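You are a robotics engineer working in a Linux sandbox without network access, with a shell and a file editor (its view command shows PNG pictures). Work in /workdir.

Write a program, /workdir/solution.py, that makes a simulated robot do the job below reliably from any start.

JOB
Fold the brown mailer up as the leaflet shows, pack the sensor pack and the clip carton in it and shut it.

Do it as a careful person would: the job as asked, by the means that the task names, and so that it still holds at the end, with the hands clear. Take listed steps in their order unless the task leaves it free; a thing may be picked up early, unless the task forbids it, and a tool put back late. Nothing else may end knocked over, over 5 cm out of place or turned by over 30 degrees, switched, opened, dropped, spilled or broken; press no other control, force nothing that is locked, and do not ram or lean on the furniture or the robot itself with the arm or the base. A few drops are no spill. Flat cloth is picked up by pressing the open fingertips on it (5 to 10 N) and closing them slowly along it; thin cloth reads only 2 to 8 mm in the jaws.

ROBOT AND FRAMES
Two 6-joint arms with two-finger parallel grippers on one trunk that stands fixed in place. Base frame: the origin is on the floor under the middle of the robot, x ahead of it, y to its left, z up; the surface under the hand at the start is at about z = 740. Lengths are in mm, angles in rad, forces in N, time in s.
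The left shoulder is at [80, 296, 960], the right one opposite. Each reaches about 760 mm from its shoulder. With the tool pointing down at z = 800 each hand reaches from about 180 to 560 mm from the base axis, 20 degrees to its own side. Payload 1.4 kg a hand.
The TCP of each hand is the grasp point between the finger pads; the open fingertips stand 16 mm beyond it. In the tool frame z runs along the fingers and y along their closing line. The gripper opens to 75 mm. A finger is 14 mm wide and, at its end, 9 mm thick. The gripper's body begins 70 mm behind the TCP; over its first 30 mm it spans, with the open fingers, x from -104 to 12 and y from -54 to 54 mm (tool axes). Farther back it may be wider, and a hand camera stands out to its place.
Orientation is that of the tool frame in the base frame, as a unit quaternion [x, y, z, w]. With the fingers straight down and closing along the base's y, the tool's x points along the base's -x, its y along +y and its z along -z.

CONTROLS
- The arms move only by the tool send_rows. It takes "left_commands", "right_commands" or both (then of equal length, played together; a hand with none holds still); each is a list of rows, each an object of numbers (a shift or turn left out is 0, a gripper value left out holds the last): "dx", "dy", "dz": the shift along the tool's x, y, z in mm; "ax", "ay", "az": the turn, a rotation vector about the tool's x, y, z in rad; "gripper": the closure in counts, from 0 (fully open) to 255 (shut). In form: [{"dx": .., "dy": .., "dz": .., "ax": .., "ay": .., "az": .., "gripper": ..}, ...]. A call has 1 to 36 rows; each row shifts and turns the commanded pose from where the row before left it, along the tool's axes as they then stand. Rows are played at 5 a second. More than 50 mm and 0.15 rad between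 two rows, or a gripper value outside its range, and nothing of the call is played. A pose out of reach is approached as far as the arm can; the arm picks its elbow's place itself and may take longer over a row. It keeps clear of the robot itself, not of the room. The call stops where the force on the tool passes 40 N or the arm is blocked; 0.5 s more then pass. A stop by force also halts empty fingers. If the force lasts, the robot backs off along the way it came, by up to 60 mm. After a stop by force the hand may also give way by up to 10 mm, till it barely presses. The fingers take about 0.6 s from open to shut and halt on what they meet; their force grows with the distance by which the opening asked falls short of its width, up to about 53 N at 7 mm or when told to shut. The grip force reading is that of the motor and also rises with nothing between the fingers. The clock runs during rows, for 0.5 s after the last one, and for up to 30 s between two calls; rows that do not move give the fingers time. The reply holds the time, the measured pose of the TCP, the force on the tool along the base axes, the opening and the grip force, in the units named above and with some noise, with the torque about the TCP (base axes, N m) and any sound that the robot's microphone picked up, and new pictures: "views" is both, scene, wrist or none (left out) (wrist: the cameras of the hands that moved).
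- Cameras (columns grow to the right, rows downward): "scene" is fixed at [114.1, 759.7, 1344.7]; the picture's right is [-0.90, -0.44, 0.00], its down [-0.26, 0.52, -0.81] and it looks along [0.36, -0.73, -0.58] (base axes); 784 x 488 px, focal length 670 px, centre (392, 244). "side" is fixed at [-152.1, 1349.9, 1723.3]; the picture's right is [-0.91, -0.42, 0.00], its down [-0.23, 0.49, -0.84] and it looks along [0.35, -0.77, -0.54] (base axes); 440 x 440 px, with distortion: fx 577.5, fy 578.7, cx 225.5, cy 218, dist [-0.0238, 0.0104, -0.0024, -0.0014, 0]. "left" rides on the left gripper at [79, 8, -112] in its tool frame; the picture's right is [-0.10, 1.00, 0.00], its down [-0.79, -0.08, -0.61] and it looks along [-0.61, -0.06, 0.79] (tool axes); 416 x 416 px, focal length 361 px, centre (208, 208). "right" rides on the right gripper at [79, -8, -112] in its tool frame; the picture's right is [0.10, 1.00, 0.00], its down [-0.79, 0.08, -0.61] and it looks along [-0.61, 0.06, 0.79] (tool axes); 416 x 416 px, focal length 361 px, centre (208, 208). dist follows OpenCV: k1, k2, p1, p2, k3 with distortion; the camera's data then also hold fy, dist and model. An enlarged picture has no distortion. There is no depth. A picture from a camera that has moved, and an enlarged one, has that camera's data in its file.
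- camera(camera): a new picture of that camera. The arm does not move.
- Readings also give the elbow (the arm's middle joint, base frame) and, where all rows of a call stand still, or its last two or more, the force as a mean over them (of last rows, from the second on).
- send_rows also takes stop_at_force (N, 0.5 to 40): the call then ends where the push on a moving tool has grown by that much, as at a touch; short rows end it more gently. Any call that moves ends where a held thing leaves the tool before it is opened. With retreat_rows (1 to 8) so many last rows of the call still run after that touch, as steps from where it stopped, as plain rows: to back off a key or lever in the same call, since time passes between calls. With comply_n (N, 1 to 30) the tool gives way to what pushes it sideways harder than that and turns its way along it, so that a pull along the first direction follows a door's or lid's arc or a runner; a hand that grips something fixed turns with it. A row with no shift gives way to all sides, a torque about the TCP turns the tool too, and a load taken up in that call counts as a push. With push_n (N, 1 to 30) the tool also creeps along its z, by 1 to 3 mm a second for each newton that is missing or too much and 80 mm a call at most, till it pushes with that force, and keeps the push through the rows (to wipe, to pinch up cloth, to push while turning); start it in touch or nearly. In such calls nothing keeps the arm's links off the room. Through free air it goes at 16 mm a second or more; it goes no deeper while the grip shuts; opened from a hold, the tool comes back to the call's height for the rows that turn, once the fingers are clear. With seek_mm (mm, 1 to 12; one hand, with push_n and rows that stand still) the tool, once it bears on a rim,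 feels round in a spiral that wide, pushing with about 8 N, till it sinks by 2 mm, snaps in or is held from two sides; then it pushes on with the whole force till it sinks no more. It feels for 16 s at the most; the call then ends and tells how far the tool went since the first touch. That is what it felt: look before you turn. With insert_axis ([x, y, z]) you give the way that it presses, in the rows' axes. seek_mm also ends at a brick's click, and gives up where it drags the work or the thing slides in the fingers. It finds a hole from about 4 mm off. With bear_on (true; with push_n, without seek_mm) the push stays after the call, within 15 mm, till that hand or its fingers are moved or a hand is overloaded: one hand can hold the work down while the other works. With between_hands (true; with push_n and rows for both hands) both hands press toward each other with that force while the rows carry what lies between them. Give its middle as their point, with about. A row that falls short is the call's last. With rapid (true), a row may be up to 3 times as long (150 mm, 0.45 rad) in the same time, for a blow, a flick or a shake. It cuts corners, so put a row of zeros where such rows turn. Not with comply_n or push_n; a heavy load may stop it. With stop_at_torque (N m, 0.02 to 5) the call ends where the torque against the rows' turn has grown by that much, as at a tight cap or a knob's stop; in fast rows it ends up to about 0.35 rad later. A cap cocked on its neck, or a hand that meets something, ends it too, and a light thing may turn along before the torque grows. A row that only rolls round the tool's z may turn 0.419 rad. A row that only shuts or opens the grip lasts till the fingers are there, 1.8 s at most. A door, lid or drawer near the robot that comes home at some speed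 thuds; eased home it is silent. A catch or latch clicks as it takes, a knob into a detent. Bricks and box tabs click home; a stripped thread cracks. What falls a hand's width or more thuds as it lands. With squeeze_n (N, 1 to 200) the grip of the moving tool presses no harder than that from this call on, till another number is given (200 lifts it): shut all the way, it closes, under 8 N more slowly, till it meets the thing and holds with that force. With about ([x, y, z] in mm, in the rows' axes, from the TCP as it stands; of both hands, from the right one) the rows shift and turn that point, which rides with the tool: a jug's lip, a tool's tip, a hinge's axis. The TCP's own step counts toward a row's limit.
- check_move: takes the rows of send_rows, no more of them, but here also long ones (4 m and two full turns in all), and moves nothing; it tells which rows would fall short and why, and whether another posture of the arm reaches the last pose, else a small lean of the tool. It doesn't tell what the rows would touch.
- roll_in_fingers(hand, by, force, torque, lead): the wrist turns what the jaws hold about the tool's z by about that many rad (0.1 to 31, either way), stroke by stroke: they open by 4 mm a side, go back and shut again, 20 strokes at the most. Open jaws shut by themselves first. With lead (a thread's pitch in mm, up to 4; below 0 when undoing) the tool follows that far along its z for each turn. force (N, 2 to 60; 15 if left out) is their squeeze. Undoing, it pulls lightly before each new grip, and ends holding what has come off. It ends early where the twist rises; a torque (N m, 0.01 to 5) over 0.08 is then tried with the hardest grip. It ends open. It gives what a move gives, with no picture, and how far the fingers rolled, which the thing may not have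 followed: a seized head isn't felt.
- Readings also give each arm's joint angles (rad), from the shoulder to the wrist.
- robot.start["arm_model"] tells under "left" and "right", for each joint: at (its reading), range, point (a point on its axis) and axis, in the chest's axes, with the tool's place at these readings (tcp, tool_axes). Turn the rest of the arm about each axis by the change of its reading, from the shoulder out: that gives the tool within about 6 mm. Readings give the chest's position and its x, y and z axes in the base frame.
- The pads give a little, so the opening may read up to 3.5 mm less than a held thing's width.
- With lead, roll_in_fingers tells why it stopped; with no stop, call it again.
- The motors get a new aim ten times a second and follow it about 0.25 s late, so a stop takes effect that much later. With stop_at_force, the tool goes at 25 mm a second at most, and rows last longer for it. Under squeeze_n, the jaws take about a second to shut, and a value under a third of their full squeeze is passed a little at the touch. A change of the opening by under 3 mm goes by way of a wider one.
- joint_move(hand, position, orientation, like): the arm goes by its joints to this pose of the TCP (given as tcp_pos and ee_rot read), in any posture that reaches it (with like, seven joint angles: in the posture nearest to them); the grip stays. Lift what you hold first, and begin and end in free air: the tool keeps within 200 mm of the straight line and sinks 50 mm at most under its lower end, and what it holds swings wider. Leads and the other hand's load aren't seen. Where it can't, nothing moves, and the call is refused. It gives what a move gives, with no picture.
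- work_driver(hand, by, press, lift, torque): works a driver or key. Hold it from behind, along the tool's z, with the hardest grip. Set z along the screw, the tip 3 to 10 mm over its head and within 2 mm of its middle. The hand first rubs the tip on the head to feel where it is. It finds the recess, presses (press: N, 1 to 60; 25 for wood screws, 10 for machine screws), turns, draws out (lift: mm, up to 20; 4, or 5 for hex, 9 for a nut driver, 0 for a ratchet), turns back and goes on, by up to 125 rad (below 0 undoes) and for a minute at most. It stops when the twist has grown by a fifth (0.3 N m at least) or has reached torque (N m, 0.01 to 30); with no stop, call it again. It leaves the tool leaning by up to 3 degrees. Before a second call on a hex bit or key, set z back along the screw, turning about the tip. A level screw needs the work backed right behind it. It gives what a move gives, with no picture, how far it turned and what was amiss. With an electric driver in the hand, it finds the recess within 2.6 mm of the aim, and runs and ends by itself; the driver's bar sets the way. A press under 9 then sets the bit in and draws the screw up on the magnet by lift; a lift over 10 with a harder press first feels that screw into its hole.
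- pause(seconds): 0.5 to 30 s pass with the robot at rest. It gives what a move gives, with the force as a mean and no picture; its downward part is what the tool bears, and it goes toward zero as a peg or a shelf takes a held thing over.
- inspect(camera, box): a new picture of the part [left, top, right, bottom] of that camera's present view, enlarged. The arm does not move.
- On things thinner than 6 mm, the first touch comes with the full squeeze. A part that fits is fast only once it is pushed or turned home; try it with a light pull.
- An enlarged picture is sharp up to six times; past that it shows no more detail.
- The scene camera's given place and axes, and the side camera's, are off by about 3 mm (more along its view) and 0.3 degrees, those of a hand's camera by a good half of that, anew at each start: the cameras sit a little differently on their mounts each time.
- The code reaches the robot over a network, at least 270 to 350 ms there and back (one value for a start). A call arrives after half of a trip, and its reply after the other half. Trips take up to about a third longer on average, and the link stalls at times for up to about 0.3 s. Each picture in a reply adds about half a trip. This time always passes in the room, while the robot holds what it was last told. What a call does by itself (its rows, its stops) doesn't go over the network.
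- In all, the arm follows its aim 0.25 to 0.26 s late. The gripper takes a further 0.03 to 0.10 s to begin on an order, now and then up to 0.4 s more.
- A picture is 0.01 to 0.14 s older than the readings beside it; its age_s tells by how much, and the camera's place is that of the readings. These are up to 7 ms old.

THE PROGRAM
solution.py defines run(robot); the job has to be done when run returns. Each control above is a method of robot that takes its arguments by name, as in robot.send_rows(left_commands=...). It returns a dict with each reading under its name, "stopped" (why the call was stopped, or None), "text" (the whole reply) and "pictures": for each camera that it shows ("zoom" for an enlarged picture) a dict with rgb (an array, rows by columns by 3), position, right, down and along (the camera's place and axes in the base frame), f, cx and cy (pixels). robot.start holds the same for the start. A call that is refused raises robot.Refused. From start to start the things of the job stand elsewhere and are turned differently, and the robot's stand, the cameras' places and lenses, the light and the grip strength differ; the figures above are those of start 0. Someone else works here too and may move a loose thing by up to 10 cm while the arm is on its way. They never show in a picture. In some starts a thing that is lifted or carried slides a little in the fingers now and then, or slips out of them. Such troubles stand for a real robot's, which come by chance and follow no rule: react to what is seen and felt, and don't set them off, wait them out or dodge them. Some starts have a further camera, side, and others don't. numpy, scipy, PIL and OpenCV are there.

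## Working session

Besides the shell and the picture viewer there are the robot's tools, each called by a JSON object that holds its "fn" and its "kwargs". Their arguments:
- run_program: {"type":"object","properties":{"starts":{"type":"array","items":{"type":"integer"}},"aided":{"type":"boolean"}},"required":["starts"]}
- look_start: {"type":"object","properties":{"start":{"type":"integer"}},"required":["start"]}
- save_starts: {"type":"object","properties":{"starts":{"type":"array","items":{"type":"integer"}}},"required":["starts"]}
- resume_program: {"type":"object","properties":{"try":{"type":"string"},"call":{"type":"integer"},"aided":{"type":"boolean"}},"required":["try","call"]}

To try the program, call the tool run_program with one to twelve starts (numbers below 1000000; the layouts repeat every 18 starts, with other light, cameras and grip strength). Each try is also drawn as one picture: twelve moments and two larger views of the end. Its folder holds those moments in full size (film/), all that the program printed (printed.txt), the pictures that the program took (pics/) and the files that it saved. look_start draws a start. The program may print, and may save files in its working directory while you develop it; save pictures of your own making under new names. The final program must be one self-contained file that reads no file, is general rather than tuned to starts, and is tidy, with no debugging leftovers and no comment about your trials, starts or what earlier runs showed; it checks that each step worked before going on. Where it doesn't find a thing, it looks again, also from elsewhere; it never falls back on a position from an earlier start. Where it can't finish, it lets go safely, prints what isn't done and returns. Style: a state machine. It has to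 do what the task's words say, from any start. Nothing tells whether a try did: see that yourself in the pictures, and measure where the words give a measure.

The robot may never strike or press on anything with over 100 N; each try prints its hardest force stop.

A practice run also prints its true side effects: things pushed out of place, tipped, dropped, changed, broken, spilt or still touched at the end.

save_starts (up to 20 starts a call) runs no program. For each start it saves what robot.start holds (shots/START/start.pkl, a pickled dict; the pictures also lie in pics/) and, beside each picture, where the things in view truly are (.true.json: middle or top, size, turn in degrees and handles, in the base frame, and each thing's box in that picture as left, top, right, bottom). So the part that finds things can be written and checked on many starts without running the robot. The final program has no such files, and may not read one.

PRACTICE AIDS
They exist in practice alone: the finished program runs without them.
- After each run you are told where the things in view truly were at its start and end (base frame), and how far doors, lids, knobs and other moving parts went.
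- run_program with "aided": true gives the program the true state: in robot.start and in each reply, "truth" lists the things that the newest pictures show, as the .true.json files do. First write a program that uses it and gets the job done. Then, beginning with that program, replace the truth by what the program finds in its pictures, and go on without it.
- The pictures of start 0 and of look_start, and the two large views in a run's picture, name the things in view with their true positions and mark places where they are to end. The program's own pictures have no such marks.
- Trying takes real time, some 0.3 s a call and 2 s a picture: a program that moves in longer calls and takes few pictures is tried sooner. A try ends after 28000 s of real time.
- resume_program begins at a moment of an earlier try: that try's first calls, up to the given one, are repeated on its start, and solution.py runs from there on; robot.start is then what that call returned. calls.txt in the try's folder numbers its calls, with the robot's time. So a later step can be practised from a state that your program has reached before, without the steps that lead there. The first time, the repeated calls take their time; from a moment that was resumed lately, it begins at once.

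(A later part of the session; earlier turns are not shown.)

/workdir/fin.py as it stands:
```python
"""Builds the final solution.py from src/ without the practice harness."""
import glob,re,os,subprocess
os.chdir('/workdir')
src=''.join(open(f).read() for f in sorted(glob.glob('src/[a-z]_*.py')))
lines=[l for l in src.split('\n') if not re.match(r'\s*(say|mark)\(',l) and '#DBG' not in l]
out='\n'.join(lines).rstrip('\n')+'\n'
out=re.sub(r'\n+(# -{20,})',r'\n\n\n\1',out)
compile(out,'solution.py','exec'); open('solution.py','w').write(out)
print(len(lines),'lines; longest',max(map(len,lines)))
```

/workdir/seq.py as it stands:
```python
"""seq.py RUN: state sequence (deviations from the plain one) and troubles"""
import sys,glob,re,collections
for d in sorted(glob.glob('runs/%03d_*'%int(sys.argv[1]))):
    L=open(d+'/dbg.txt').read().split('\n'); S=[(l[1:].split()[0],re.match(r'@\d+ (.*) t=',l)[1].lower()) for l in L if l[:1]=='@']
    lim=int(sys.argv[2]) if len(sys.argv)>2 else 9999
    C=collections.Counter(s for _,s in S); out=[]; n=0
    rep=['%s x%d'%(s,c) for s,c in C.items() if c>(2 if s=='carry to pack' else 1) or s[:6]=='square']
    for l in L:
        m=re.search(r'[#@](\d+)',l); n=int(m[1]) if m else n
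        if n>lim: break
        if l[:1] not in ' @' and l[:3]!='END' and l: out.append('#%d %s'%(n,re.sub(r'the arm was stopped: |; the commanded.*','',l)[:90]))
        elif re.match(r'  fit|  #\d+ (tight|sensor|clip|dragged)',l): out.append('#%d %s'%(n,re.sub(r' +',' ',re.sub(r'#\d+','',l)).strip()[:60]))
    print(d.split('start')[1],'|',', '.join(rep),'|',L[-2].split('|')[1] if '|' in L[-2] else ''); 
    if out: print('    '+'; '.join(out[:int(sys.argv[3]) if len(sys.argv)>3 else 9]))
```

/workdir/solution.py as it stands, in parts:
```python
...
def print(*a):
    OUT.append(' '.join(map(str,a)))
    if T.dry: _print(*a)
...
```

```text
END #780 t=2171 cpu=61 real=9738..1442 | 387,-7,-90 f=91 b=89 lid=93 tuck=86 wR=89 wL=89

start 75: the program ran to its end; ended at 2222 s after 790 calls; force stops 0; side effects: none; picture: runs/068_start75/film.png
truly, at the start (base frame, mm): brown mailer middle [380.0, -37.0, 741.0], turned -27.0 degrees; sensor pack middle [286.0, 257.0, 748.0], turned -133.0 degrees; brown mailer inside top [381.0, -33.0, 742.0], turned -27.0 degrees; clip carton middle [476.0, -292.0, 748.0], turned -150.0 degrees; brown mailer left wall top middle [249.0, 30.0, 741.0], turned to 0.0 degrees (shut 90.0, open 0.0); brown mailer left inner wall middle [222.0, 44.0, 741.0], turned to 0.0 degrees (shut 90.0, open 0.0); brown mailer left outer wall middle [277.0, 16.0, 741.0], turned to -0.0 degrees (shut 90.0, open 0.0); brown mailer left back ear middle [321.0, 84.0, 741.0], turned to 0.0 degrees (shut 90.0, open 0.0); brown mailer left front ear middle [248.0, -60.0, 741.0], turned to -0.0 degrees (shut 90.0, open 0.0); brown mailer left lid wing middle [367.0, 155.0, 741.0], turned to 0.0 degrees (shut 90.0, open 0.0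); brown mailer back wall middle [417.0, 37.0, 741.0], turned to -0.0 degrees (shut 90.0, open 0.0); brown mailer front wall middle [342.0, -110.0, 741.0], turned to 0.0 degrees (shut 90.0, open 0.0); brown mailer lid middle [454.0, 109.0, 741.0], turned to -0.0 degrees (shut 90.0, open 0.0); brown mailer tuck flap middle [490.0, 179.0, 741.0], turned to -0.0 degrees (shut 90.0, open 0.0); brown mailer right back ear middle [512.0, -14.0, 741.0], turned to 0.0 degrees (shut 90.0, open 0.0); brown mailer right outer wall middle [482.0, -89.0, 741.0], turned to -0.0 degrees (shut 90.0, open 0.0)
truly, at the end (base frame, mm): brown mailer right wall top middle [382.0, -88.0, 799.0], turned to 88.5 degrees (shut 90.0, open 0.0); brown mailer right outer wall middle [382.0, -90.0, 770.0], turned to 89.5 degrees (shut 90.0, open 0.0); brown mailer left wall top middle [391.0, 79.0, 799.0], turned to 88.3 degrees (shut 90.0, open 0.0); brown mailer right inner wall middle [382.0, -85.0, 771.0], turned to 90.8 degrees (shut 90.0, open 0.0); brown mailer right lid wing middle [384.0, -82.0, 775.0], turned to 89.0 degrees (shut 90.0, open 0.0); brown mailer left outer wall middle [391.0, 82.0, 770.0], turned to 89.5 degrees (shut 90.0, open 0.0); brown mailer left inner wall middle [391.0, 76.0, 771.0], turned to 91.0 degrees (shut 90.0, open 0.0); brown mailer lid middle [389.0, -4.0, 797.0], turned to 92.9 degrees (shut 90.0, open 0.0); brown mailer front wall middle [334.0, -2.0, 770.0], turned to 91.3 degrees (shut 90.0, open 0.0); brown mailer tuck flap middle [336.0, -2.0, 769.0], turned to 86.5 degrees (shut 90.0, open 0.0); brown mailer back wall middle [441.0, -7.0, 770.0], turned to 89.3 degrees (shut 90.0, open 0.0)
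truly, parts that move: brown mailer left wall top turns from 90 (shut) to 0 (open) degrees: 0 at the start, 0 to 101.1 on the way, 88.3 at the end; brown mailer left inner wall turns from 90 (shut) to 0 (open) degrees: 0 at the start, 0 to 110.5 on the way, 91 at the end; brown mailer left outer wall turns from 90 (shut) to 0 (open) degrees: -0 at the start, -2.9 to 89.9 on the way, 89.5 at the end; brown mailer left back ear turns from 90 (shut) to 0 (open) degrees: 0 at the start, -39.2 to 159.4 on the way, 89.4 at the end; brown mailer left front ear turns from 90 (shut) to 0 (open) degrees: -0 at the start, -9.6 to 168.3 on the way, 89.4 at the end; brown mailer left lid wing turns from 90 (shut) to 0 (open) degrees: 0 at the start, -2 to 120.4 on the way, 89 at the end; brown mailer back wall turns from 90 (shut) to 0 (open) degrees: -0 at the start, -0 to 152.7 on the way, 89.3 at the end; brown mailer front wall turns from 90 (shut) to 0 (open) degrees: 0 at the start, -35.5 to 145.7 on the way, 91.3 at the end
END #790 t=2220 cpu=66 real=9741..1471 | 390,-7,-93 f=91 b=89 lid=93 tuck=86 wR=89 wL=89

start 76: the program ran to its end; ended at 2175 s after 767 calls; force stops 0; side effects: none; picture: runs/068_start76/film.png
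truly, at the start (base frame, mm): brown mailer middle [412.0, 8.0, 741.0], turned -53.0 degrees; sensor pack middle [380.0, 341.0, 748.0], turned -115.0 degrees; brown mailer inside top [415.0, 10.0, 742.0], turned -53.0 degrees; clip carton middle [348.0, -199.0, 748.0], turned 160.0 degrees; brown mailer front wall middle [346.0, -42.0, 741.0], turned to 0.0 degrees (shut 90.0, open 0.0); brown mailer left inner wall middle [304.0, 149.0, 741.0], turned to 0.0 degrees (shut 90.0, open 0.0); brown mailer left wall top middle [323.0, 124.0, 741.0], turned to 0.0 degrees (shut 90.0, open 0.0); brown mailer right front ear middle [412.0, -126.0, 741.0], turned to -0.0 degrees (shut 90.0, open 0.0); brown mailer left back ear middle [411.0, 142.0, 741.0], turned to 0.0 degrees (shut 90.0, open 0.0); brown mailer left outer wall middle [342.0, 99.0, 741.0], turned to -0.0 degrees (shut 90.0, open 0.0); brown mailer left front ear middle [282.0, 44.0, 741.0], turned to -0.0 degrees (shut 90.0, open 0.0); brown mailer left lid wing middle [483.0, 187.0, 741.0], turned to 0.0 degrees (shut 90.0, open 0.0); brown mailer right outer wall middle [481.0, -83.0, 741.0], turned to -0.0 degrees (shut 90.0, open 0.0); brown mailer right wall top middle [500.0, -108.0, 741.0], turned to 0.0 degrees (shut 90.0, open 0.0); brown mailer back wall middle [477.0, 58.0, 741.0], turned to -0.0 degrees (shut 90.0, open 0.0); brown mailer right inner wall middle [519.0, -133.0, 741.0], turned to 0.0 degrees (shut 90.0, open 0.0)
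truly, at the end (base frame, mm): brown mailer right wall top middle [385.0, -90.0, 799.0], turned to 88.2 degrees (shut 90.0, open 0.0); brown mailer left wall top middle [390.0, 78.0, 799.0], turned to 88.8 degrees (shut 90.0, open 0.0); brown mailer right outer wall middle [385.0, -92.0, 770.0], turned to 89.5 degrees (shut 90.0, open 0.0); brown mailer right inner wall middle [385.0, -87.0, 771.0], turned to 91.1 degrees (shut 90.0, open 0.0); brown mailer left outer wall middle [390.0, 80.0, 770.0], turned to 89.5 degrees (shut 90.0, open 0.0); brown mailer left lid wing middle [389.0, 72.0, 775.0], turned to 89.0 degrees (shut 90.0, open 0.0); brown mailer left inner wall middle [389.0, 75.0, 771.0], turned to 90.5 degrees (shut 90.0, open 0.0); brown mailer lid middle [387.0, -6.0, 797.0], turned to 90.9 degrees (shut 90.0, open 0.0); brown mailer front wall middle [333.0, -5.0, 770.0], turned to 87.4 degrees (shut 90.0, open 0.0); brown mailer tuck flap middle [335.0, -5.0, 769.0], turned to 88.6 degrees (shut 90.0, open 0.0); brown mailer back wall middle [440.0, -8.0, 770.0], turned to 91.3 degrees (shut 90.0, open 0.0)
truly, parts that move: brown mailer front wall turns from 90 (shut) to 0 (open) degrees: 0 at the start, -37.6 to 146.6 on the way, 87.4 at the end; brown mailer left inner wall turns from 90 (shut) to 0 (open) degrees: 0 at the start, 0 to 109.6 on the way, 90.5 at the end; brown mailer left wall top turns from 90 (shut) to 0 (open) degrees: 0 at the start, -0.1 to 101.5 on the way, 88.8 at the end; brown mailer right front ear turns from 90 (shut) to 0 (open) degrees: -0 at the start, -11.4 to 146.6 on the way, 89.5 at the end; brown mailer left back ear turns from 90 (shut) to 0 (open) degrees: 0 at the start, -20.2 to 161.1 on the way, 89.5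 at the end; brown mailer left outer wall turns from 90 (shut) to 0 (open) degrees: -0 at the start, -3.2 to 90.5 on the way, 89.5 at the end; brown mailer left front ear turns from 90 (shut) to 0 (open) degrees: -0 at the start, -11.4 to 165 on the way, 89.5 at the end; brown mailer left lid wing turns from 90 (shut) to 0 (open) degrees: 0 at the start, -1.9 to 120.3 on the way, 89 at the end
END #767 t=2174 cpu=62 real=9789..1431 | 390,-6,-91 f=87 b=91 lid=91 tuck=89 wR=89 wL=89

start 77: the program ran to its end; ended at 2156 s after 759 calls; force stops 0; side effects: none; picture: runs/068_start77/film.png
truly, at the start (base frame, mm): brown mailer middle [372.0, -50.0, 741.0], turned -70.0 degrees; sensor pack middle [329.0, 347.0, 748.0], turned -22.0 degrees; brown mailer inside top [375.0, -49.0, 742.0], turned -70.0 degrees; clip carton middle [328.0, -361.0, 748.0], turned -117.0 degrees; brown mailer left inner wall middle [310.0, 116.0, 741.0], turned to 0.0 degrees (shut 90.0, open 0.0); brown mailer right front ear middle [333.0, -178.0, 741.0], turned to -0.0 degrees (shut 90.0, open 0.0); brown mailer right outer wall middle [411.0, -158.0, 741.0], turned to -0.0 degrees (shut 90.0, open 0.0); brown mailer left wall top middle [321.0, 87.0, 741.0], turned to 0.0 degrees (shut 90.0, open 0.0); brown mailer right wall top middle [422.0, -187.0, 741.0], turned to 0.0 degrees (shut 90.0, open 0.0); brown mailer left outer wall middle [332.0, 58.0, 741.0], turned to -0.0 degrees (shut 90.0, open 0.0); brown mailer right inner wall middle [433.0, -216.0, 741.0], turned to 0.0 degrees (shut 90.0, open 0.0); brown mailer front wall middle [294.0, -79.0, 741.0], turned to 0.0 degrees (shut 90.0, open 0.0); brown mailer left back ear middle [410.0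, 78.0, 741.0], turned to 0.0 degrees (shut 90.0, open 0.0); brown mailer left front ear middle [259.0, 22.0, 741.0], turned to -0.0 degrees (shut 90.0, open 0.0); brown mailer right back ear middle [484.0, -122.0, 741.0], turned to 0.0 degrees (shut 90.0, open 0.0); brown mailer back wall middle [449.0, -22.0, 741.0], turned to -0.0 degrees (shut 90.0, open 0.0)
truly, at the end (base frame, mm): brown mailer middle [387.0, 2.0, 741.0], turned -90.0 degrees; brown mailer left wall top middle [387.0, 86.0, 799.0], turned to 88.1 degrees (shut 90.0, open 0.0); brown mailer right wall top middle [386.0, -82.0, 799.0], turned to 87.3 degrees (shut 90.0, open 0.0); brown mailer left outer wall middle [387.0, 88.0, 770.0], turned to 89.5 degrees (shut 90.0, open 0.0); brown mailer left lid wing middle [387.0, 80.0, 775.0], turned to 89.0 degrees (shut 90.0, open 0.0); brown mailer left inner wall middle [387.0, 83.0, 771.0], turned to 91.2 degrees (shut 90.0, open 0.0); brown mailer right outer wall middle [386.0, -84.0, 770.0], turned to 89.5 degrees (shut 90.0, open 0.0); brown mailer right inner wall middle [386.0, -79.0, 771.0], turned to 92.0 degrees (shut 90.0, open 0.0); brown mailer lid middle [387.0, 2.0, 797.0], turned to 90.9 degrees (shut 90.0, open 0.0); brown mailer front wall middle [332.0, 2.0, 770.0], turned to 87.3 degrees (shut 90.0, open 0.0); brown mailer tuck flap middle [335.0, 2.0, 769.0], turned to 88.6 degrees (shut 90.0, open 0.0); brown mailer back wall middle [440.0, 2.0, 770.0], turned to 91.3 degrees (shut 90.0, open 0.0)
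truly, parts that move: brown mailer left inner wall turns from 90 (shut) to 0 (open) degrees: 0 at the start, 0 to 107.4 on the way, 91.2 at the end; brown mailer right front ear turns from 90 (shut) to 0 (open) degrees: -0 at the start, -10.1 to 163.5 on the way, 89.5 at the end; brown mailer right outer wall turns from 90 (shut) to 0 (open) degrees: -0 at the start, -2.3 to 90.7 on the way, 89.5 at the end; brown mailer left wall top turns from 90 (shut) to 0 (open) degrees: 0 at the start, 0 to 101.6 on the way, 88.1 at the end; brown mailer right wall top turns from 90 (shut) to 0 (open) degrees: 0 at the start, 0 to 102.8 on the way, 87.3 at the end; brown mailer left outer wall turns from 90 (shut) to 0 (open) degrees: -0 at the start, -2.5 to 90.4 on the way, 89.5 at the end; brown mailer right inner wall turns from 90 (shut) to 0 (open) degrees: 0 at the start, 0 to 107.9 on the way, 92 at the end; brown mailer front wall turns from 90 (shut) to 0 (open) degrees: 0 at the start, -33.5 to 145.9 on the way, 87.3 at the end
END #759 t=2154 cpu=62 real=9792..1437 | 385,2,-90 f=87 b=91 lid=91 tuck=89 tR=87 wR=89 wL=89

start 78: the program ran to its end; ended at 2140 s after 751 calls; force stops 0; side effects: none; picture: runs/068_start78/film.png
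truly, at the start (base frame, mm): brown mailer middle [476.0, 142.0, 741.0], turned -163.0 degrees; sensor pack middle [477.0, 492.0, 748.0], turned 60.0 degrees; brown mailer inside top [477.0, 139.0, 742.0], turned -163.0 degrees; clip carton middle [556.0, -193.0, 748.0], turned -28.0 degrees; brown mailer tuck flap middle [544.0, -90.0, 741.0], turned to -0.0 degrees (shut 90.0, open 0.0); brown mailer right front ear middle [350.0, 190.0, 741.0], turned to -0.0 degrees (shut 90.0, open 0.0); brown mailer right lid wing middle [428.0, -44.0, 741.0], turned to 0.0 degrees (shut 90.0, open 0.0)
truly, at the end (base frame, mm): brown mailer middle [392.0, -9.0, 741.0], turned -91.0 degrees; brown mailer right wall top middle [391.0, -92.0, 799.0], turned to 89.4 degrees (shut 90.0, open 0.0); brown mailer right outer wall middle [391.0, -95.0, 770.0], turned to 89.5 degrees (shut 90.0, open 0.0); brown mailer left wall top middle [394.0, 75.0, 799.0], turned to 89.4 degrees (shut 90.0, open 0.0); brown mailer right inner wall middle [391.0, -89.0, 771.0], turned to 89.8 degrees (shut 90.0, open 0.0); brown mailer left outer wall middle [394.0, 77.0, 770.0], turned to 89.5 degrees (shut 90.0, open 0.0); brown mailer left inner wall middle [394.0, 72.0, 771.0], turned to 89.9 degrees (shut 90.0, open 0.0); brown mailer left lid wing middle [395.0, 69.0, 775.0], turned to 89.0 degrees (shut 90.0, open 0.0); brown mailer lid middle [394.0, -9.0, 797.0], turned to 92.3 degrees (shut 90.0, open 0.0); brown mailer front wall middle [339.0, -8.0, 770.0], turned to 90.7 degrees (shut 90.0, open 0.0); brown mailer tuck flap middle [341.0, -8.0, 769.0], turned to 87.2 degrees (shut 90.0, open 0.0); brown mailer back wall middle [446.0, -10.0, 770.0], turned to 89.8 degrees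 (shut 90.0, open 0.0)
truly, parts that move: brown mailer tuck flap turns from 90 (shut) to 0 (open) degrees: -0 at the start, -2.3 to 109.1 on the way, 87.2 at the end; brown mailer right front ear turns from 90 (shut) to 0 (open) degrees: -0 at the start, -11 to 156.5 on the way, 89.4 at the end; brown mailer right lid wing turns from 90 (shut) to 0 (open) degrees: 0 at the start, -1.4 to 122.4 on the way, 89 at the end; brown mailer front wall turns from 90 (shut) to 0 (open) degrees: 0 at the start, -36.2 to 146.4 on the way, 90.7 at the end; brown mailer right outer wall turns from 90 (shut) to 0 (open) degrees: -0 at the start, -3.2 to 90.4 on the way, 89.5 at the end; brown mailer right wall top turns from 90 (shut) to 0 (open) degrees: -0 at the start, -0 to 103.7 on the way, 89.4 at the end; brown mailer right inner wall turns from 90 (shut) to 0 (open) degrees: -0 at the start, -0 to 107.9 on the way, 89.8 at the end; brown mailer left front ear turns from 90 (shut) to 0 (open) degrees: -0 at the start, -11 to 164.6 on the way, 89.4 at the end
END #751 t=2139 cpu=58 real=9741..1407 | 390,-9,-91 f=91 b=90 lid=92 tuck=87 wR=89 wL=89

start 80: the program ran to its end; ended at 2245 s after 774 calls; force stops 1, the hardest at 40 N; side effects: none; picture: runs/068_start80/film.png
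truly, at the start (base frame, mm): brown mailer middle [467.0, 21.0, 741.0], turned 70.0 degrees; sensor pack middle [490.0, 407.0, 748.0], turned -137.0 degrees; brown mailer inside top [463.0, 22.0, 742.0], turned 70.0 degrees; clip carton middle [410.0, -259.0, 748.0], turned -167.0 degrees; brown mailer right lid wing middle [344.0, 169.0, 741.0], turned to 0.0 degrees (shut 90.0, open 0.0); brown mailer right back ear middle [426.0, 148.0, 741.0], turned to 0.0 degrees (shut 90.0, open 0.0); brown mailer lid middle [312.0, 75.0, 741.0], turned to -0.0 degrees (shut 90.0, open 0.0); brown mailer back wall middle [389.0, 48.0, 741.0], turned to -0.0 degrees (shut 90.0, open 0.0); brown mailer tuck flap middle [238.0, 102.0, 741.0], turned to -0.0 degrees (shut 90.0, open 0.0); brown mailer right outer wall middle [505.0, 129.0, 741.0], turned to -0.0 degrees (shut 90.0, open 0.0); brown mailer right wall top middle [516.0, 158.0, 741.0], turned to 0.0 degrees (shut 90.0, open 0.0); brown mailer right inner wall middle [526.0, 187.0, 741.0], turned to 0.0 degrees (shut 90.0, open 0.0); brown mailer left lid wing middle [278.0, -17.0, 741.0], turned to 0.0 degrees (shut 90.0, open 0.0); brown mailer left back ear middle [355.0, -53.0, 741.0], turned to 0.0 degrees (shut 90.0, open 0.0); brown mailer right front ear middle [579.0, 94.0, 741.0], turned to -0.0 degrees (shut 90.0, open 0.0); brown mailer front wall middle [544.0, -7.0, 741.0], turned to 0.0 degrees (shut 90.0, open 0.0)
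truly, at the end (base frame, mm): brown mailer right wall top middle [396.0, -87.0, 799.0], turned to 88.2 degrees (shut 90.0, open 0.0); brown mailer left wall top middle [401.0, 81.0, 799.0], turned to 88.6 degrees (shut 90.0, open 0.0); brown mailer right outer wall middle [396.0, -89.0, 770.0], turned to 89.5 degrees (shut 90.0, open 0.0); brown mailer right lid wing middle [395.0, -81.0, 775.0], turned to 89.0 degrees (shut 90.0, open 0.0); brown mailer right inner wall middle [396.0, -84.0, 771.0], turned to 91.1 degrees (shut 90.0, open 0.0); brown mailer left outer wall middle [401.0, 83.0, 770.0], turned to 89.5 degrees (shut 90.0, open 0.0); brown mailer left lid wing middle [400.0, 75.0, 775.0], turned to 89.0 degrees (shut 90.0, open 0.0); brown mailer left inner wall middle [401.0, 78.0, 771.0], turned to 90.7 degrees (shut 90.0, open 0.0); brown mailer lid middle [398.0, -3.0, 797.0], turned to 90.9 degrees (shut 90.0, open 0.0); brown mailer front wall middle [343.0, -1.0, 770.0], turned to 87.2 degrees (shut 90.0, open 0.0); brown mailer tuck flap middle [346.0, -1.0, 769.0], turned to 88.6 degrees (shut 90.0, open 0.0); brown mailer back wall middle [451.0, -5.0, 770.0], turned to 91.3 degrees (shut 90.0, open 0.0)
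truly, parts that move: brown mailer right lid wing turns from 90 (shut) to 0 (open) degrees: 0 at the start, -1.6 to 122.4 on the way, 89 at the end; brown mailer right back ear turns from 90 (shut) to 0 (open) degrees: 0 at the start, -24.8 to 161.1 on the way, 89.5 at the end; brown mailer lid turns from 90 (shut) to 0 (open) degrees: -0 at the start, -81.7 to 91 on the way, 90.9 at the end; brown mailer back wall turns from 90 (shut) to 0 (open) degrees: -0 at the start, -0 to 154 on the way, 91.3 at the end; brown mailer tuck flap turns from 90 (shut) to 0 (open) degrees: -0 at the start, -4.1 to 115.4 on the way, 88.6 at the end; brown mailer right outer wall turns from 90 (shut) to 0 (open) degrees: -0 at the start, -2.2 to 90.8 on the way, 89.5 at the end; brown mailer right wall top turns from 90 (shut) to 0 (open) degrees: 0 at the start, 0 to 102.8 on the way, 88.2 at the end; brown mailer right inner wall turns from 90 (shut) to 0 (open) degrees: 0 at the start, 0 to 107.8 on the way, 91.1 at the end
END #774 t=2244 cpu=63 real=9796..1501 | 396,-5,-92 f=87 b=91 lid=91 tuck=89 wR=89 wL=89

start 82: the program ran to its end; ended at 2050 s after 741 calls; force stops 0; side effects: none; picture: runs/068_start82/film.png
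truly, at the start (base frame, mm): brown mailer middle [301.0, -117.0, 741.0], turned -141.0 degrees; sensor pack middle [283.0, 207.0, 748.0], turned 130.0 degrees; brown mailer inside top [303.0, -120.0, 742.0], turned -141.0 degrees; clip carton middle [253.0, -397.0, 748.0], turned -94.0 degrees; brown mailer left front ear middle [332.0, 14.0, 741.0], turned to -0.0 degrees (shut 90.0, open 0.0); brown mailer front wall middle [249.0, -53.0, 741.0], turned to 0.0 degrees (shut 90.0, open 0.0); brown mailer right back ear middle [270.0, -247.0, 741.0], turned to 0.0 degrees (shut 90.0, open 0.0); brown mailer right lid wing middle [329.0, -307.0, 741.0], turned to 0.0 degrees (shut 90.0, open 0.0); brown mailer left outer wall middle [390.0, -44.0, 741.0], turned to -0.0 degrees (shut 90.0, open 0.0); brown mailer left wall top middle [414.0, -24.0, 741.0], turned to 0.0 degrees (shut 90.0, open 0.0); brown mailer right outer wall middle [212.0, -190.0, 741.0], turned to -0.0 degrees (shut 90.0, open 0.0); brown mailer right wall top middle [188.0, -209.0, 741.0], turned to -0.0 degrees (shut 90.0, open 0.0); brown mailer back wall middle [353.0, -181.0, 741.0], turned to -0.0 degrees (shut 90.0, open 0.0); brown mailer left inner wall middle [438.0, -4.0, 741.0], turned to 0.0 degrees (shut 90.0, open 0.0); brown mailer right inner wall middle [164.0, -229.0, 741.0], turned to 0.0 degrees (shut 90.0, open 0.0); brown mailer lid middle [405.0, -243.0, 741.0], turned to -0.0 degrees (shut 90.0, open 0.0)
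truly, at the end (base frame, mm): brown mailer middle [382.0, 7.0, 741.0], turned -91.0 degrees; brown mailer left wall top middle [383.0, 90.0, 799.0], turned to 88.2 degrees (shut 90.0, open 0.0); brown mailer right wall top middle [382.0, -77.0, 799.0], turned to 88.1 degrees (shut 90.0, open 0.0); brown mailer left outer wall middle [383.0, 93.0, 770.0], turned to 89.5 degrees (shut 90.0, open 0.0); brown mailer left lid wing middle [382.0, 84.0, 775.0], turned to 89.0 degrees (shut 90.0, open 0.0); brown mailer left inner wall middle [383.0, 87.0, 771.0], turned to 91.1 degrees (shut 90.0, open 0.0); brown mailer right outer wall middle [381.0, -80.0, 770.0], turned to 89.5 degrees (shut 90.0, open 0.0); brown mailer right inner wall middle [382.0, -74.0, 771.0], turned to 91.2 degrees (shut 90.0, open 0.0); brown mailer lid middle [382.0, 7.0, 797.0], turned to 90.9 degrees (shut 90.0, open 0.0); brown mailer front wall middle [328.0, 7.0, 770.0], turned to 87.5 degrees (shut 90.0, open 0.0); brown mailer tuck flap middle [330.0, 7.0, 769.0], turned to 88.6 degrees (shut 90.0, open 0.0); brown mailer back wall middle [435.0, 6.0, 770.0], turned to 91.3 degrees (shut 90.0, open 0.0)
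truly, parts that move: brown mailer left front ear turns from 90 (shut) to 0 (open) degrees: -0 at the start, -9.3 to 166.3 on the way, 89.5 at the end; brown mailer front wall turns from 90 (shut) to 0 (open) degrees: 0 at the start, -35.5 to 145.5 on the way, 87.5 at the end; brown mailer right back ear turns from 90 (shut) to 0 (open) degrees: 0 at the start, -20 to 159.5 on the way, 89.5 at the end; brown mailer right lid wing turns from 90 (shut) to 0 (open) degrees: 0 at the start, -1.4 to 121.6 on the way, 89 at the end; brown mailer left outer wall turns from 90 (shut) to 0 (open) degrees: -0 at the start, -2.1 to 90.5 on the way, 89.5 at the end; brown mailer left wall top turns from 90 (shut) to 0 (open) degrees: 0 at the start, 0 to 103 on the way, 88.2 at the end; brown mailer right outer wall turns from 90 (shut) to 0 (open) degrees: -0 at the start, -3.1 to 90.7 on the way, 89.5 at the end; brown mailer right wall top turns from 90 (shut) to 0 (open) degrees: -0 at the start, -0 to 102.7 on the way, 88.1 at the end
END #741 t=2049 cpu=63 real=9795..1398 | 385,5,-91 f=88 b=91 lid=91 tuck=89 wR=89 wL=89

start 83: the program ran to its end; ended at 2109 s after 750 calls; force stops 0; side effects: none; picture: runs/068_start83/film.png
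truly, at the start (base frame, mm): brown mailer middle [470.0, 210.0, 741.0], turned 110.0 degrees; sensor pack middle [510.0, 458.0, 748.0], turned 139.0 degrees; brown mailer inside top [466.0, 208.0, 742.0], turned 110.0 degrees; clip carton middle [485.0, -260.0, 748.0], turned -100.0 degrees; brown mailer right inner wall middle [411.0, 377.0, 741.0], turned to 0.0 degrees (shut 90.0, open 0.0); brown mailer right wall top middle [421.0, 347.0, 741.0], turned to 0.0 degrees (shut 90.0, open 0.0); brown mailer right lid wing middle [281.0, 247.0, 741.0], turned to 0.0 degrees (shut 90.0, open 0.0); brown mailer right back ear middle [358.0, 283.0, 741.0], turned to 0.0 degrees (shut 90.0, open 0.0); brown mailer right outer wall middle [431.0, 318.0, 741.0], turned to -0.0 degrees (shut 90.0, open 0.0); brown mailer right front ear middle [510.0, 338.0, 741.0], turned to -0.0 degrees (shut 90.0, open 0.0)
truly, at the end (base frame, mm): brown mailer middle [392.0, -4.0, 741.0], turned -90.0 degrees; brown mailer right wall top middle [393.0, -88.0, 799.0], turned to 87.7 degrees (shut 90.0, open 0.0); brown mailer left wall top middle [392.0, 79.0, 799.0], turned to 88.2 degrees (shut 90.0, open 0.0); brown mailer right outer wall middle [393.0, -90.0, 770.0], turned to 89.5 degrees (shut 90.0, open 0.0); brown mailer right inner wall middle [393.0, -85.0, 771.0], turned to 91.6 degrees (shut 90.0, open 0.0); brown mailer left outer wall middle [392.0, 82.0, 770.0], turned to 89.5 degrees (shut 90.0, open 0.0); brown mailer left inner wall middle [392.0, 77.0, 771.0], turned to 91.1 degrees (shut 90.0, open 0.0); brown mailer left lid wing middle [393.0, 74.0, 775.0], turned to 89.0 degrees (shut 90.0, open 0.0); brown mailer lid middle [394.0, -4.0, 797.0], turned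 to 93.0 degrees (shut 90.0, open 0.0); brown mailer front wall middle [339.0, -5.0, 770.0], turned to 91.3 degrees (shut 90.0, open 0.0); brown mailer tuck flap middle [341.0, -5.0, 769.0], turned to 86.5 degrees (shut 90.0, open 0.0); brown mailer back wall middle [446.0, -4.0, 770.0], turned to 89.2 degrees (shut 90.0, open 0.0)
truly, parts that move: brown mailer right inner wall turns from 90 (shut) to 0 (open) degrees: 0 at the start, 0 to 107.5 on the way, 91.6 at the end; brown mailer right wall top turns from 90 (shut) to 0 (open) degrees: 0 at the start, 0 to 102.8 on the way, 87.7 at the end; brown mailer right lid wing turns from 90 (shut) to 0 (open) degrees: 0 at the start, -1.5 to 122.2 on the way, 89 at the end; brown mailer right back ear turns from 90 (shut) to 0 (open) degrees: 0 at the start, -39 to 158.5 on the way, 89.4 at the end; brown mailer right outer wall turns from 90 (shut) to 0 (open) degrees: -0 at the start, -2.4 to 90.8 on the way, 89.5 at the end; brown mailer right front ear turns from 90 (shut) to 0 (open) degrees: -0 at the start, -10 to 163.5 on the way, 89.5 at the end; brown mailer back wall turns from 90 (shut) to 0 (open) degrees: -0 at the start, -0 to 152.6 on the way, 89.2 at the end; brown mailer lid turns from 90 (shut) to 0 (open) degrees: -0 at the start, -81.2 to 98.1 on the way, 93 at the end
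END #750 t=2108 cpu=60 real=9769..1380 | 389,-5,-90 f=91 b=89 lid=93 tuck=86 wR=89 wL=89

start 85: the program ran to its end; ended at 2208 s after 760 calls; force stops 0; side effects: none; picture: runs/068_start85/film.png
truly, at the start (base frame, mm): brown mailer middle [481.0, -60.0, 741.0], turned 11.0 degrees; sensor pack middle [446.0, 373.0, 748.0], turned -16.0 degrees; brown mailer inside top [481.0, -56.0, 742.0], turned 11.0 degrees; clip carton middle [400.0, -306.0, 748.0], turned -127.0 degrees; brown mailer left front ear middle [393.0, -160.0, 741.0], turned to -0.0 degrees (shut 90.0, open 0.0); brown mailer tuck flap middle [434.0, 178.0, 741.0], turned to -0.0 degrees (shut 90.0, open 0.0); brown mailer left lid wing middle [352.0, 83.0, 741.0], turned to 0.0 degrees (shut 90.0, open 0.0); brown mailer left wall top middle [338.0, -88.0, 741.0], turned to -0.0 degrees (shut 90.0, open 0.0); brown mailer left outer wall middle [369.0, -82.0, 741.0], turned to -0.0 degrees (shut 90.0, open 0.0); brown mailer left inner wall middle [308.0, -94.0, 741.0], turned to -0.0 degrees (shut 90.0, open 0.0); brown mailer lid middle [449.0, 101.0, 741.0], turned to -0.0 degrees (shut 90.0, open 0.0); brown mailer front wall middle [498.0, -140.0, 741.0], turned to 0.0 degrees (shut 90.0, open 0.0); brown mailer left back ear middle [361.0, -1.0, 741.0], turned to 0.0 degrees (shut 90.0, open 0.0); brown mailer back wall middle [465.0, 21.0, 741.0], turned to -0.0 degrees (shut 90.0, open 0.0); brown mailer right lid wing middle [546.0, 122.0, 741.0], turned to 0.0 degrees (shut 90.0, open 0.0); brown mailer right back ear middle [570.0, 41.0, 741.0], turned to 0.0 degrees (shut 90.0, open 0.0)
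truly, at the end (base frame, mm): brown mailer right wall top middle [384.0, -89.0, 799.0], turned to 89.8 degrees (shut 90.0, open 0.0); brown mailer left wall top middle [388.0, 79.0, 799.0], turned to 89.2 degrees (shut 90.0, open 0.0); brown mailer right outer wall middle [384.0, -91.0, 770.0], turned to 89.5 degrees (shut 90.0, open 0.0); brown mailer right lid wing middle [385.0, -83.0, 775.0], turned to 89.0 degrees (shut 90.0, open 0.0); brown mailer right inner wall middle [384.0, -86.0, 771.0], turned to 89.5 degrees (shut 90.0, open 0.0); brown mailer left outer wall middle [388.0, 81.0, 770.0], turned to 89.5 degrees (shut 90.0, open 0.0); brown mailer left inner wall middle [388.0, 76.0, 771.0], turned to 90.1 degrees (shut 90.0, open 0.0); brown mailer lid middle [387.0, -5.0, 797.0], turned to 92.3 degrees (shut 90.0, open 0.0); brown mailer front wall middle [333.0, -4.0, 770.0], turned to 90.6 degrees (shut 90.0, open 0.0); brown mailer tuck flap middle [335.0, -4.0, 769.0], turned to 87.2 degrees (shut 90.0, open 0.0); brown mailer back wall middle [439.0, -7.0, 770.0], turned to 89.9 degrees (shut 90.0, open 0.0)
truly, parts that move: brown mailer left front ear turns from 90 (shut) to 0 (open) degrees: -0 at the start, -8.7 to 163.9 on the way, 89.4 at the end; brown mailer tuck flap turns from 90 (shut) to 0 (open) degrees: -0 at the start, -2.1 to 111.3 on the way, 87.2 at the end; brown mailer left lid wing turns from 90 (shut) to 0 (open) degrees: 0 at the start, -1.4 to 119.5 on the way, 89 at the end; brown mailer left wall top turns from 90 (shut) to 0 (open) degrees: -0 at the start, -0.1 to 102.5 on the way, 89.2 at the end; brown mailer left outer wall turns from 90 (shut) to 0 (open) degrees: -0 at the start, -3.5 to 90.4 on the way, 89.5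 at the end; brown mailer left inner wall turns from 90 (shut) to 0 (open) degrees: -0 at the start, -0 to 106.5 on the way, 90.1 at the end; brown mailer lid turns from 90 (shut) to 0 (open) degrees: -0 at the start, -82 to 97.9 on the way, 92.3 at the end; brown mailer front wall turns from 90 (shut) to 0 (open) degrees: 0 at the start, -36 to 145.3 on the way, 90.6 at the end
END #760 t=2207 cpu=87 real=9765..1450 | 386,-4,-91 f=91 b=90 lid=92 tuck=87 wR=89 wL=89

start 87: the program ran to its end; ended at 2192 s after 783 calls; force stops 0; side effects: none; picture: runs/068_start87/film.png
truly, at the start (base frame, mm): brown mailer middle [326.0, 162.0, 741.0], turned -106.0 degrees; sensor pack middle [505.0, 366.0, 748.0], turned -17.0 degrees; brown mailer inside top [330.0, 161.0, 742.0], turned -106.0 degrees; clip carton middle [350.0, -263.0, 748.0], turned -56.0 degrees; brown mailer right inner wall middle [277.0, -8.0, 741.0], turned to 0.0 degrees (shut 90.0, open 0.0); brown mailer right wall top middle [286.0, 21.0, 741.0], turned to 0.0 degrees (shut 90.0, open 0.0); brown mailer right outer wall middle [295.0, 51.0, 741.0], turned to -0.0 degrees (shut 90.0, open 0.0); brown mailer right back ear middle [374.0, 37.0, 741.0], turned to 0.0 degrees (shut 90.0, open 0.0); brown mailer right front ear middle [219.0, 81.0, 741.0], turned to -0.0 degrees (shut 90.0, open 0.0); brown mailer right lid wing middle [458.0, 21.0, 741.0], turned to 0.0 degrees (shut 90.0, open 0.0); brown mailer left front ear middle [278.0, 287.0, 741.0], turned to -0.0 degrees (shut 90.0, open 0.0); brown mailer back wall middle [406.0, 139.0, 741.0], turned to -0.0 degrees (shut 90.0, open 0.0); brown mailer left inner wall middle [375.0, 332.0, 741.0], turned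 to 0.0 degrees (shut 90.0, open 0.0); brown mailer front wall middle [247.0, 184.0, 741.0], turned to 0.0 degrees (shut 90.0, open 0.0); brown mailer left wall top middle [366.0, 302.0, 741.0], turned to 0.0 degrees (shut 90.0, open 0.0); brown mailer lid middle [484.0, 117.0, 741.0], turned to -0.0 degrees (shut 90.0, open 0.0)
truly, at the end (base frame, mm): brown mailer right wall top middle [386.0, -87.0, 799.0], turned to 87.7 degrees (shut 90.0, open 0.0); brown mailer left wall top middle [392.0, 80.0, 799.0], turned to 91.5 degrees (shut 90.0, open 0.0); brown mailer right outer wall middle [386.0, -90.0, 770.0], turned to 89.5 degrees (shut 90.0, open 0.0); brown mailer right lid wing middle [385.0, -82.0, 775.0], turned to 89.0 degrees (shut 90.0, open 0.0); brown mailer right inner wall middle [386.0, -85.0, 771.0], turned to 91.6 degrees (shut 90.0, open 0.0); brown mailer left outer wall middle [392.0, 82.0, 770.0], turned to 89.5 degrees (shut 90.0, open 0.0); brown mailer left inner wall middle [392.0, 77.0, 770.0], turned to 87.7 degrees (shut 90.0, open 0.0); brown mailer lid middle [389.0, -4.0, 797.0], turned to 90.9 degrees (shut 90.0, open 0.0); brown mailer front wall middle [334.0, -2.0, 770.0], turned to 86.8 degrees (shut 90.0, open 0.0); brown mailer tuck flap middle [337.0, -2.0, 769.0], turned to 88.6 degrees (shut 90.0, open 0.0); brown mailer back wall middle [442.0, -6.0, 770.0], turned to 91.3 degrees (shut 90.0, open 0.0)
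truly, parts that move: brown mailer right inner wall turns from 90 (shut) to 0 (open) degrees: 0 at the start, 0 to 108.8 on the way, 91.6 at the end; brown mailer right wall top turns from 90 (shut) to 0 (open) degrees: 0 at the start, 0 to 102.7 on the way, 87.7 at the end; brown mailer right outer wall turns from 90 (shut) to 0 (open) degrees: -0 at the start, -2.7 to 90.7 on the way, 89.5 at the end; brown mailer right back ear turns from 90 (shut) to 0 (open) degrees: 0 at the start, -16.4 to 162.1 on the way, 89.5 at the end; brown mailer right front ear turns from 90 (shut) to 0 (open) degrees: -0 at the start, -7.9 to 162.4 on the way, 89.5 at the end; brown mailer right lid wing turns from 90 (shut) to 0 (open) degrees: 0 at the start, -1.4 to 122.5 on the way, 89 at the end; brown mailer left front ear turns from 90 (shut) to 0 (open) degrees: -0 at the start, -7.9 to 164.4 on the way, 89.5 at the end; brown mailer back wall turns from 90 (shut) to 0 (open) degrees: -0 at the start, -0 to 151.4 on the way, 91.3 at the end
END #783 t=2191 cpu=63 real=9766..1438 | 389,-5,-92 f=87 b=91 lid=91 tuck=89 wR=89 wL=89
```

```bash
cd /workdir; cp -r src src_068; python3 seq.py 68 | grep -v "^    " | cut -c1-200; grep -h -B2 -A3 -E "FORCE|limit at" runs/068_start80/dbg.txt | cut -c1-200; grep -h -E "^[a-z][^@]*:|tight" runs/068_start*/dbg.txt | cut -c1-120 | sort | uniq -c | sort -rn | head -20; grep -h -E "clip carton [01]\.|sensor pack [01]\.|fit q0\.[0-5]" runs/068_start*/dbg.txt | cut -c1-100 | head -20
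```

```text
71 | square walls r x1, square box x1 |  387,-9,-90 f=91 b=90 lid=92 tuck=87 wR=89 wL=89
72 | pry front wall x2, square walls r x1, square box x1 |  390,-3,-91 f=89 b=91 lid=91 tuck=89 wR=89 wL=89
73 | pry front wall x2, square walls r x1, square box x1 |  387,-7,-90 f=91 b=89 lid=93 tuck=86 wR=89 wL=89
75 | square walls r x1, pack sensor pack x2, square box x1 |  390,-7,-93 f=91 b=89 lid=93 tuck=86 wR=89 wL=89
76 | park clip carton x2, square walls r x1 |  390,-6,-91 f=87 b=91 lid=91 tuck=89 wR=89 wL=89
77 | park sensor pack x2, square walls r x1 |  385,2,-90 f=87 b=91 lid=91 tuck=89 tR=87 wR=89 wL=89
78 | square walls r x1, square box x1 |  390,-9,-91 f=91 b=90 lid=92 tuck=87 wR=89 wL=89
80 | pry front wall x2, fold ears r x2, square walls r x2 |  396,-5,-92 f=87 b=91 lid=91 tuck=89 wR=89 wL=89
82 | square walls r x1, pack sensor pack x2 |  385,5,-91 f=88 b=91 lid=91 tuck=89 wR=89 wL=89
83 | square walls r x1, square box x1 |  389,-5,-90 f=91 b=89 lid=93 tuck=86 wR=89 wL=89
85 | square walls r x1, square box x1 |  386,-4,-91 f=91 b=90 lid=92 tuck=87 wR=89 wL=89
87 | pry front wall x3, square walls r x1 |  389,-5,-92 f=87 b=91 lid=91 tuck=89 wR=89 wL=89
  #287 pinched [ -0.3 -53.7  30.4] err[-0.5 -0.7 -0.6] F[ 3.3 -6.4 -1.1] g2 | 384,-94,5 f=90 b=81 lid=-44 beR=-24 beL=-24
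@304 FOLD EARS R t=870 | 423,-2,-90 f=87 b=80 lid=-44 beR=-24 beL=-21
  >>#311 stopped in row 1 (left hand): the force on the tool passed its limit at 40 N (the readings are from after the stop); the commanded pose is now the measured one
  #313 ear [55.8 42.5 19.2] err[-3.6  6.4  3.2] F[-0.5  0.3  0. ] g0 | 424,1,-86 f=77 b=78 lid=-44 beR=151 beL=-21
  #319 ear [ 57.5 -50.8  13.4] err[ 3.9 -1.7 -2.6] F[-0.2  3.7 -2.4] g0 | 425,1,-86 f=73 b=78 lid=-45 feR=172 beR=73 beL=-20
@339 FOLD EARS R t=988 | 425,1,-86 f=73 b=78 lid=-45 feR=103 beR=73 beL=-20
      1 park sensor pack: the fingers came down on the sensor pack
      1 park clip carton: the arm was stopped: stopped in row 4 (right hand): the held thing left the tool; the commanded pose i
      1 pack sensor pack: the fingers missed the sensor pack
      1 pack sensor pack: the arm was stopped: stopped in row 4 (left hand): the held thing left the tool; the commanded pose is
  #626 clip carton 0.59 err [-2.2 -0.3 -0.5] 0
  #60 clip carton 0.52 err [0.9 0.8 0.5] 1
  fit q0.59 err [-0.7  0.4] 0.6 
```

View /workdir/runs/068_start87/film.png

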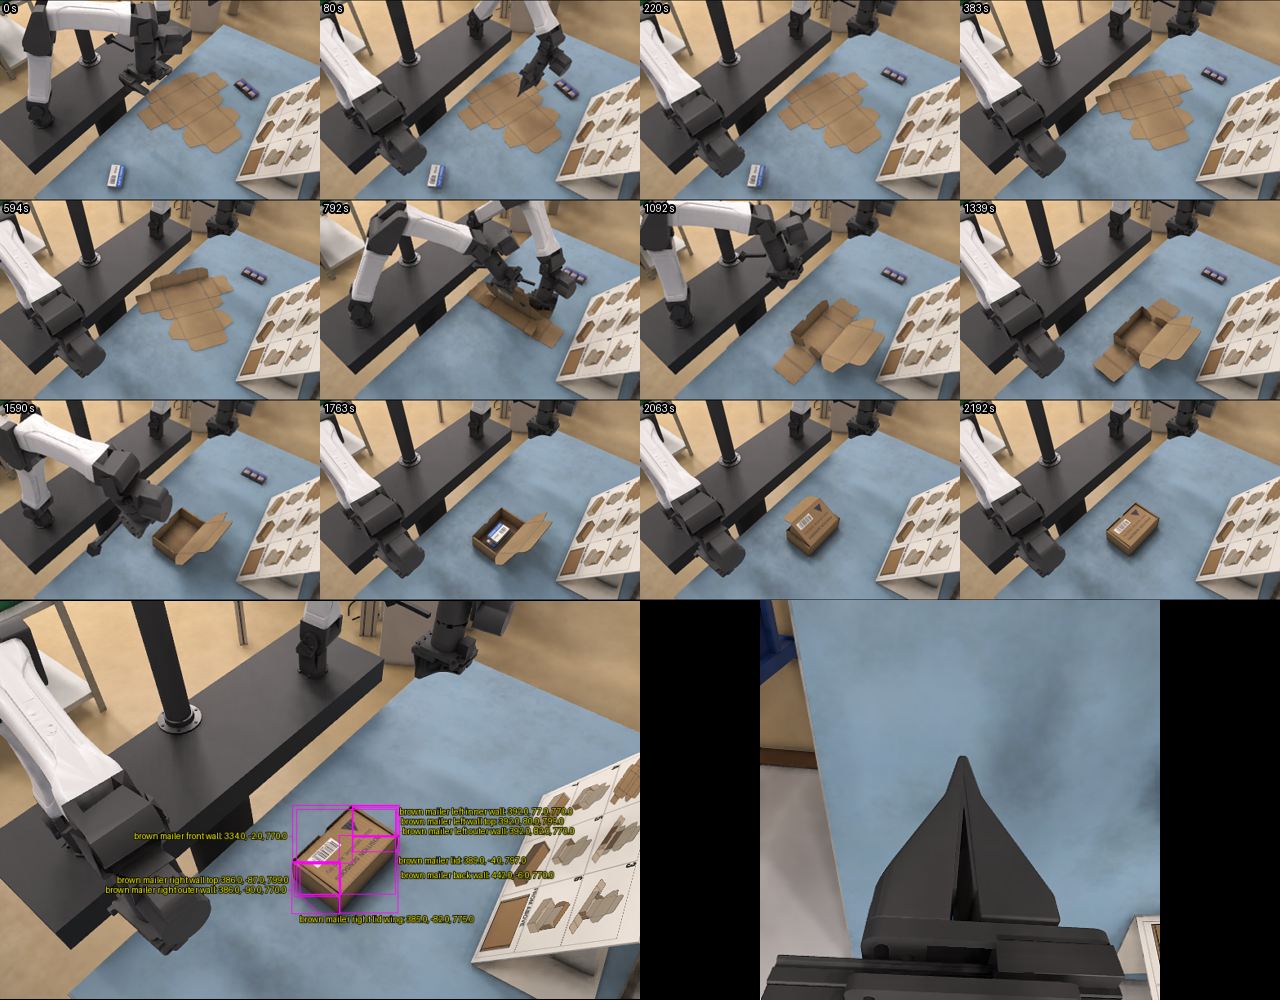

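```bash
cd /workdir; python3 fin.py; cat > /tmp/unused.py <<'EOF'
import ast,re,collections
src=open('/workdir/solution.py').read(); t=ast.parse(src)
words=collections.Counter(re.findall(r'[A-Za-z_]\w*',src))
for n in ast.walk(t):
    if isinstance(n,(ast.FunctionDef,ast.ClassDef)) and words[n.name]<2 and not n.name.startswith('__'): print('def once',n.name)
    if isinstance(n,(ast.Import,ast.ImportFrom)):
        for a in n.names:
            if words[(a.asname or a.name)]<2: print('import',a.name)
for n in t.body:
    if isinstance(n,ast.Assign):
        for x in ast.walk(n.targets[0]):
            if isinstance(x,ast.Name) and words[x.id]<2: print('const',x.id)
for f in ast.walk(t):
    if isinstance(f,ast.FunctionDef):
        st={x.id for x in ast.walk(f) if isinstance(x,ast.Name) and isinstance(x.ctx,ast.Store)}|{a.arg for a in f.args.args}
        ld={x.id for x in ast.walk(f) if isinstance(x,ast.Name) and isinstance(x.ctx,ast.Load)}
        u=st-ld-{'_','self'}
        if u: print('unused in',f.name,u)
att=collections.Counter((x.attr,isinstance(x.ctx,ast.Load)) for x in ast.walk(t) if isinstance(x,ast.Attribute))
print('stored never loaded',[a for a,l in att if not l and (a,True) not in att])
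print('lines>150:',sum(len(l)>150 for l in src.split('\n')),'lines>140:',sum(len(l)>140 for l in src.split('\n')))
print('no docstring:',[f.name for f in ast.walk(t) if isinstance(f,ast.FunctionDef) and not ast.get_docstring(f) and f.end_lineno-f.lineno>7 and f.col_offset<8])
EOF
python3 /tmp/unused.py; grep -n -i -E "say\(|mark\(|dbg|truth|open\(|pickle|start [0-9]|trial" solution.py; awk 'length>150{print FILENAME": "FNR": "length}' src/[a-z]_*.py
```

```text
2039 lines; longest 172
unused in travel {'score'}
unused in survey {'hands'}
unused in move_item {'room'}
stored never loaded []
lines>150: 5 lines>140: 20
no docstring: ['tool_balls', '_play', '__init__', 'contact', '__init__', 'next_for_walls', 'next_for_sides', 'next_to_shut', 'run']
src/f_job.py: 189: 155
src/f_job.py: 378: 153
src/f_job.py: 697: 155
src/f_job.py: 794: 161
src/f_job.py: 976: 172
```

```bash
cd /workdir; awk 'length>140{print FILENAME":"FNR": "$0}' src/[a-z]_*.py | grep -v "say(" | cut -c1-230
```

```text
src/c_model.py:11:     'clip carton': (17.0, (105, 115, 120), [(0, 0, 75, 46, (215, 209, 200)), (0, 14.5, 75, 17, (55, 95, 180)), (0, 14.5, 63, 7, (150, 168, 205)),
src/d_eyes.py:69:         slopes = [(cv2.Sobel(c, -1, 1, 0, scale=1 / 8), cv2.Sobel(c, -1, 0, 1, scale=1 / 8)) for c in (np.log(self.light + 10), 2 * self.warmth)]
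src/d_eyes.py:169:             layers.append((z, section, np.clip((0.3 if z else 1) * (card > 0.6).sum(0) - 2 * (card < -0.9).sum(0), -2, 1).astype(np.float32)))
src/d_eyes.py:240:             hit = view.unhidden(P, frames) & (peak[:, 0] > HALF_EDGE) & (length > 0.25) & (np.maximum(weight[:, 0], weight[:, -1]) < 0.3 * peak[:, 0])
src/d_eyes.py:278:     grid = np.stack(np.meshgrid(*(cell * np.arange(-n - k // 2, n + k // 2 + 1) for k in size), [ITEM_FACE[name][0]], indexing='ij'), -1)[:, :, 0]
src/d_eyes.py:367:                 fits += [(settle(guess, panels), 0.04 + abs(wrap(guess.yaw - shape.yaw)) / 1500) for guess in [shape] + search_table(views, shape)]
src/f_job.py:135:                 options = [(looking_at(target, tool(s * azimuth + turn, tilt), distance + more), abs(turn) / 3 + abs(tilt - 20) / 2 + more / 8)
src/f_job.py:189:             views += self.views_from(hand, [looking_at((420, y, TABLE_Z), tool(azimuth * s, 5), 400) for y, azimuth in ((300 * s, 0), (50 + 30 * s, -45))])
src/f_job.py:281:         return self.front_plan((-8, -18), lambda wall, R: [wall.edge(R, 0, 12), wall.edge(R, 52), wall.edge(R, 52, 30).shifted(40 * UP)], 52)
src/f_job.py:284:         return self.front_plan((35, 18, 0), lambda wall, R: [wall.face(R, 20, 42).shifted(15 * wall.out)] + wall.arc(R, 20, 118, 42)[::3], 118)
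src/f_job.py:378:             first = (self.clearance(hand, wall_grasp(box, *grasp), self.wall_opening(), things[behind > y]) + more for y, more in ((-35, 12), (60, -12)))
src/f_job.py:450:         hold, _ = self.holding_way(holder, [box.at(x, -32, 2) for x in (-50, 0, 50)], fold[::2], self.obstacles(box.folded(back=158, lid=-84)))
src/f_job.py:531:         self.hands.move(5, **{hand: [self.hands.goal[hand].shifted(self.box.way(0, y if wall == 'back' else -y, z)) for y, z in ((3, 3), (8, 19))]})
src/f_job.py:697:         self.move_item(name, best(spots, lambda p: min(cdist(item_points(name, p), things).min(), 90) - np.hypot(*(p.centre[:2] - (410, 410 * s))) / 4)[0])
src/f_job.py:719:             shape = box.moved(box.centre + u * slide, box.yaw + u * wrap(SHUTTING_PLACE.yaw - box.yaw)).folded(lid=lid, wingR=right, wingL=left)
src/f_job.py:723:             steps = [grasps(*m) for a, b in zip(marks, marks[1:]) for m in np.linspace(a, b, int(np.abs(np.subtract(a, b)).max() / 12) + 2)[1:]]
src/f_job.py:759:             return Way(shape.on('tuck', 20 + (lean - 45) / 3, 233), turn @ leaning(box, lean, 0, 90), -load * fold / 90 * shape.normal('lid'))
src/f_job.py:789:             push = 0.045 * max(0, wing - box.angle['wing' + side]) * normal + 0.015 * (lid - box.angle['lid']) * unit(shape.normal('lid') - UP)
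src/f_job.py:794:             return on_face(box.folded(lid=lid), 'lid', -28, 182, leaning(box, -45, -8), force).shifted(box.way(0, -8), force * box.folded(lid=lid).normal('lid'))
src/f_job.py:976:         if min(angle['wingR'], angle['wingL']) < (48 if angle['tuck'] < 40 else 43) or angle['lid'] < -22 or angle['lid'] < 15 and not self.box.near(SHUTTING_PLACE, 24, 8):
```

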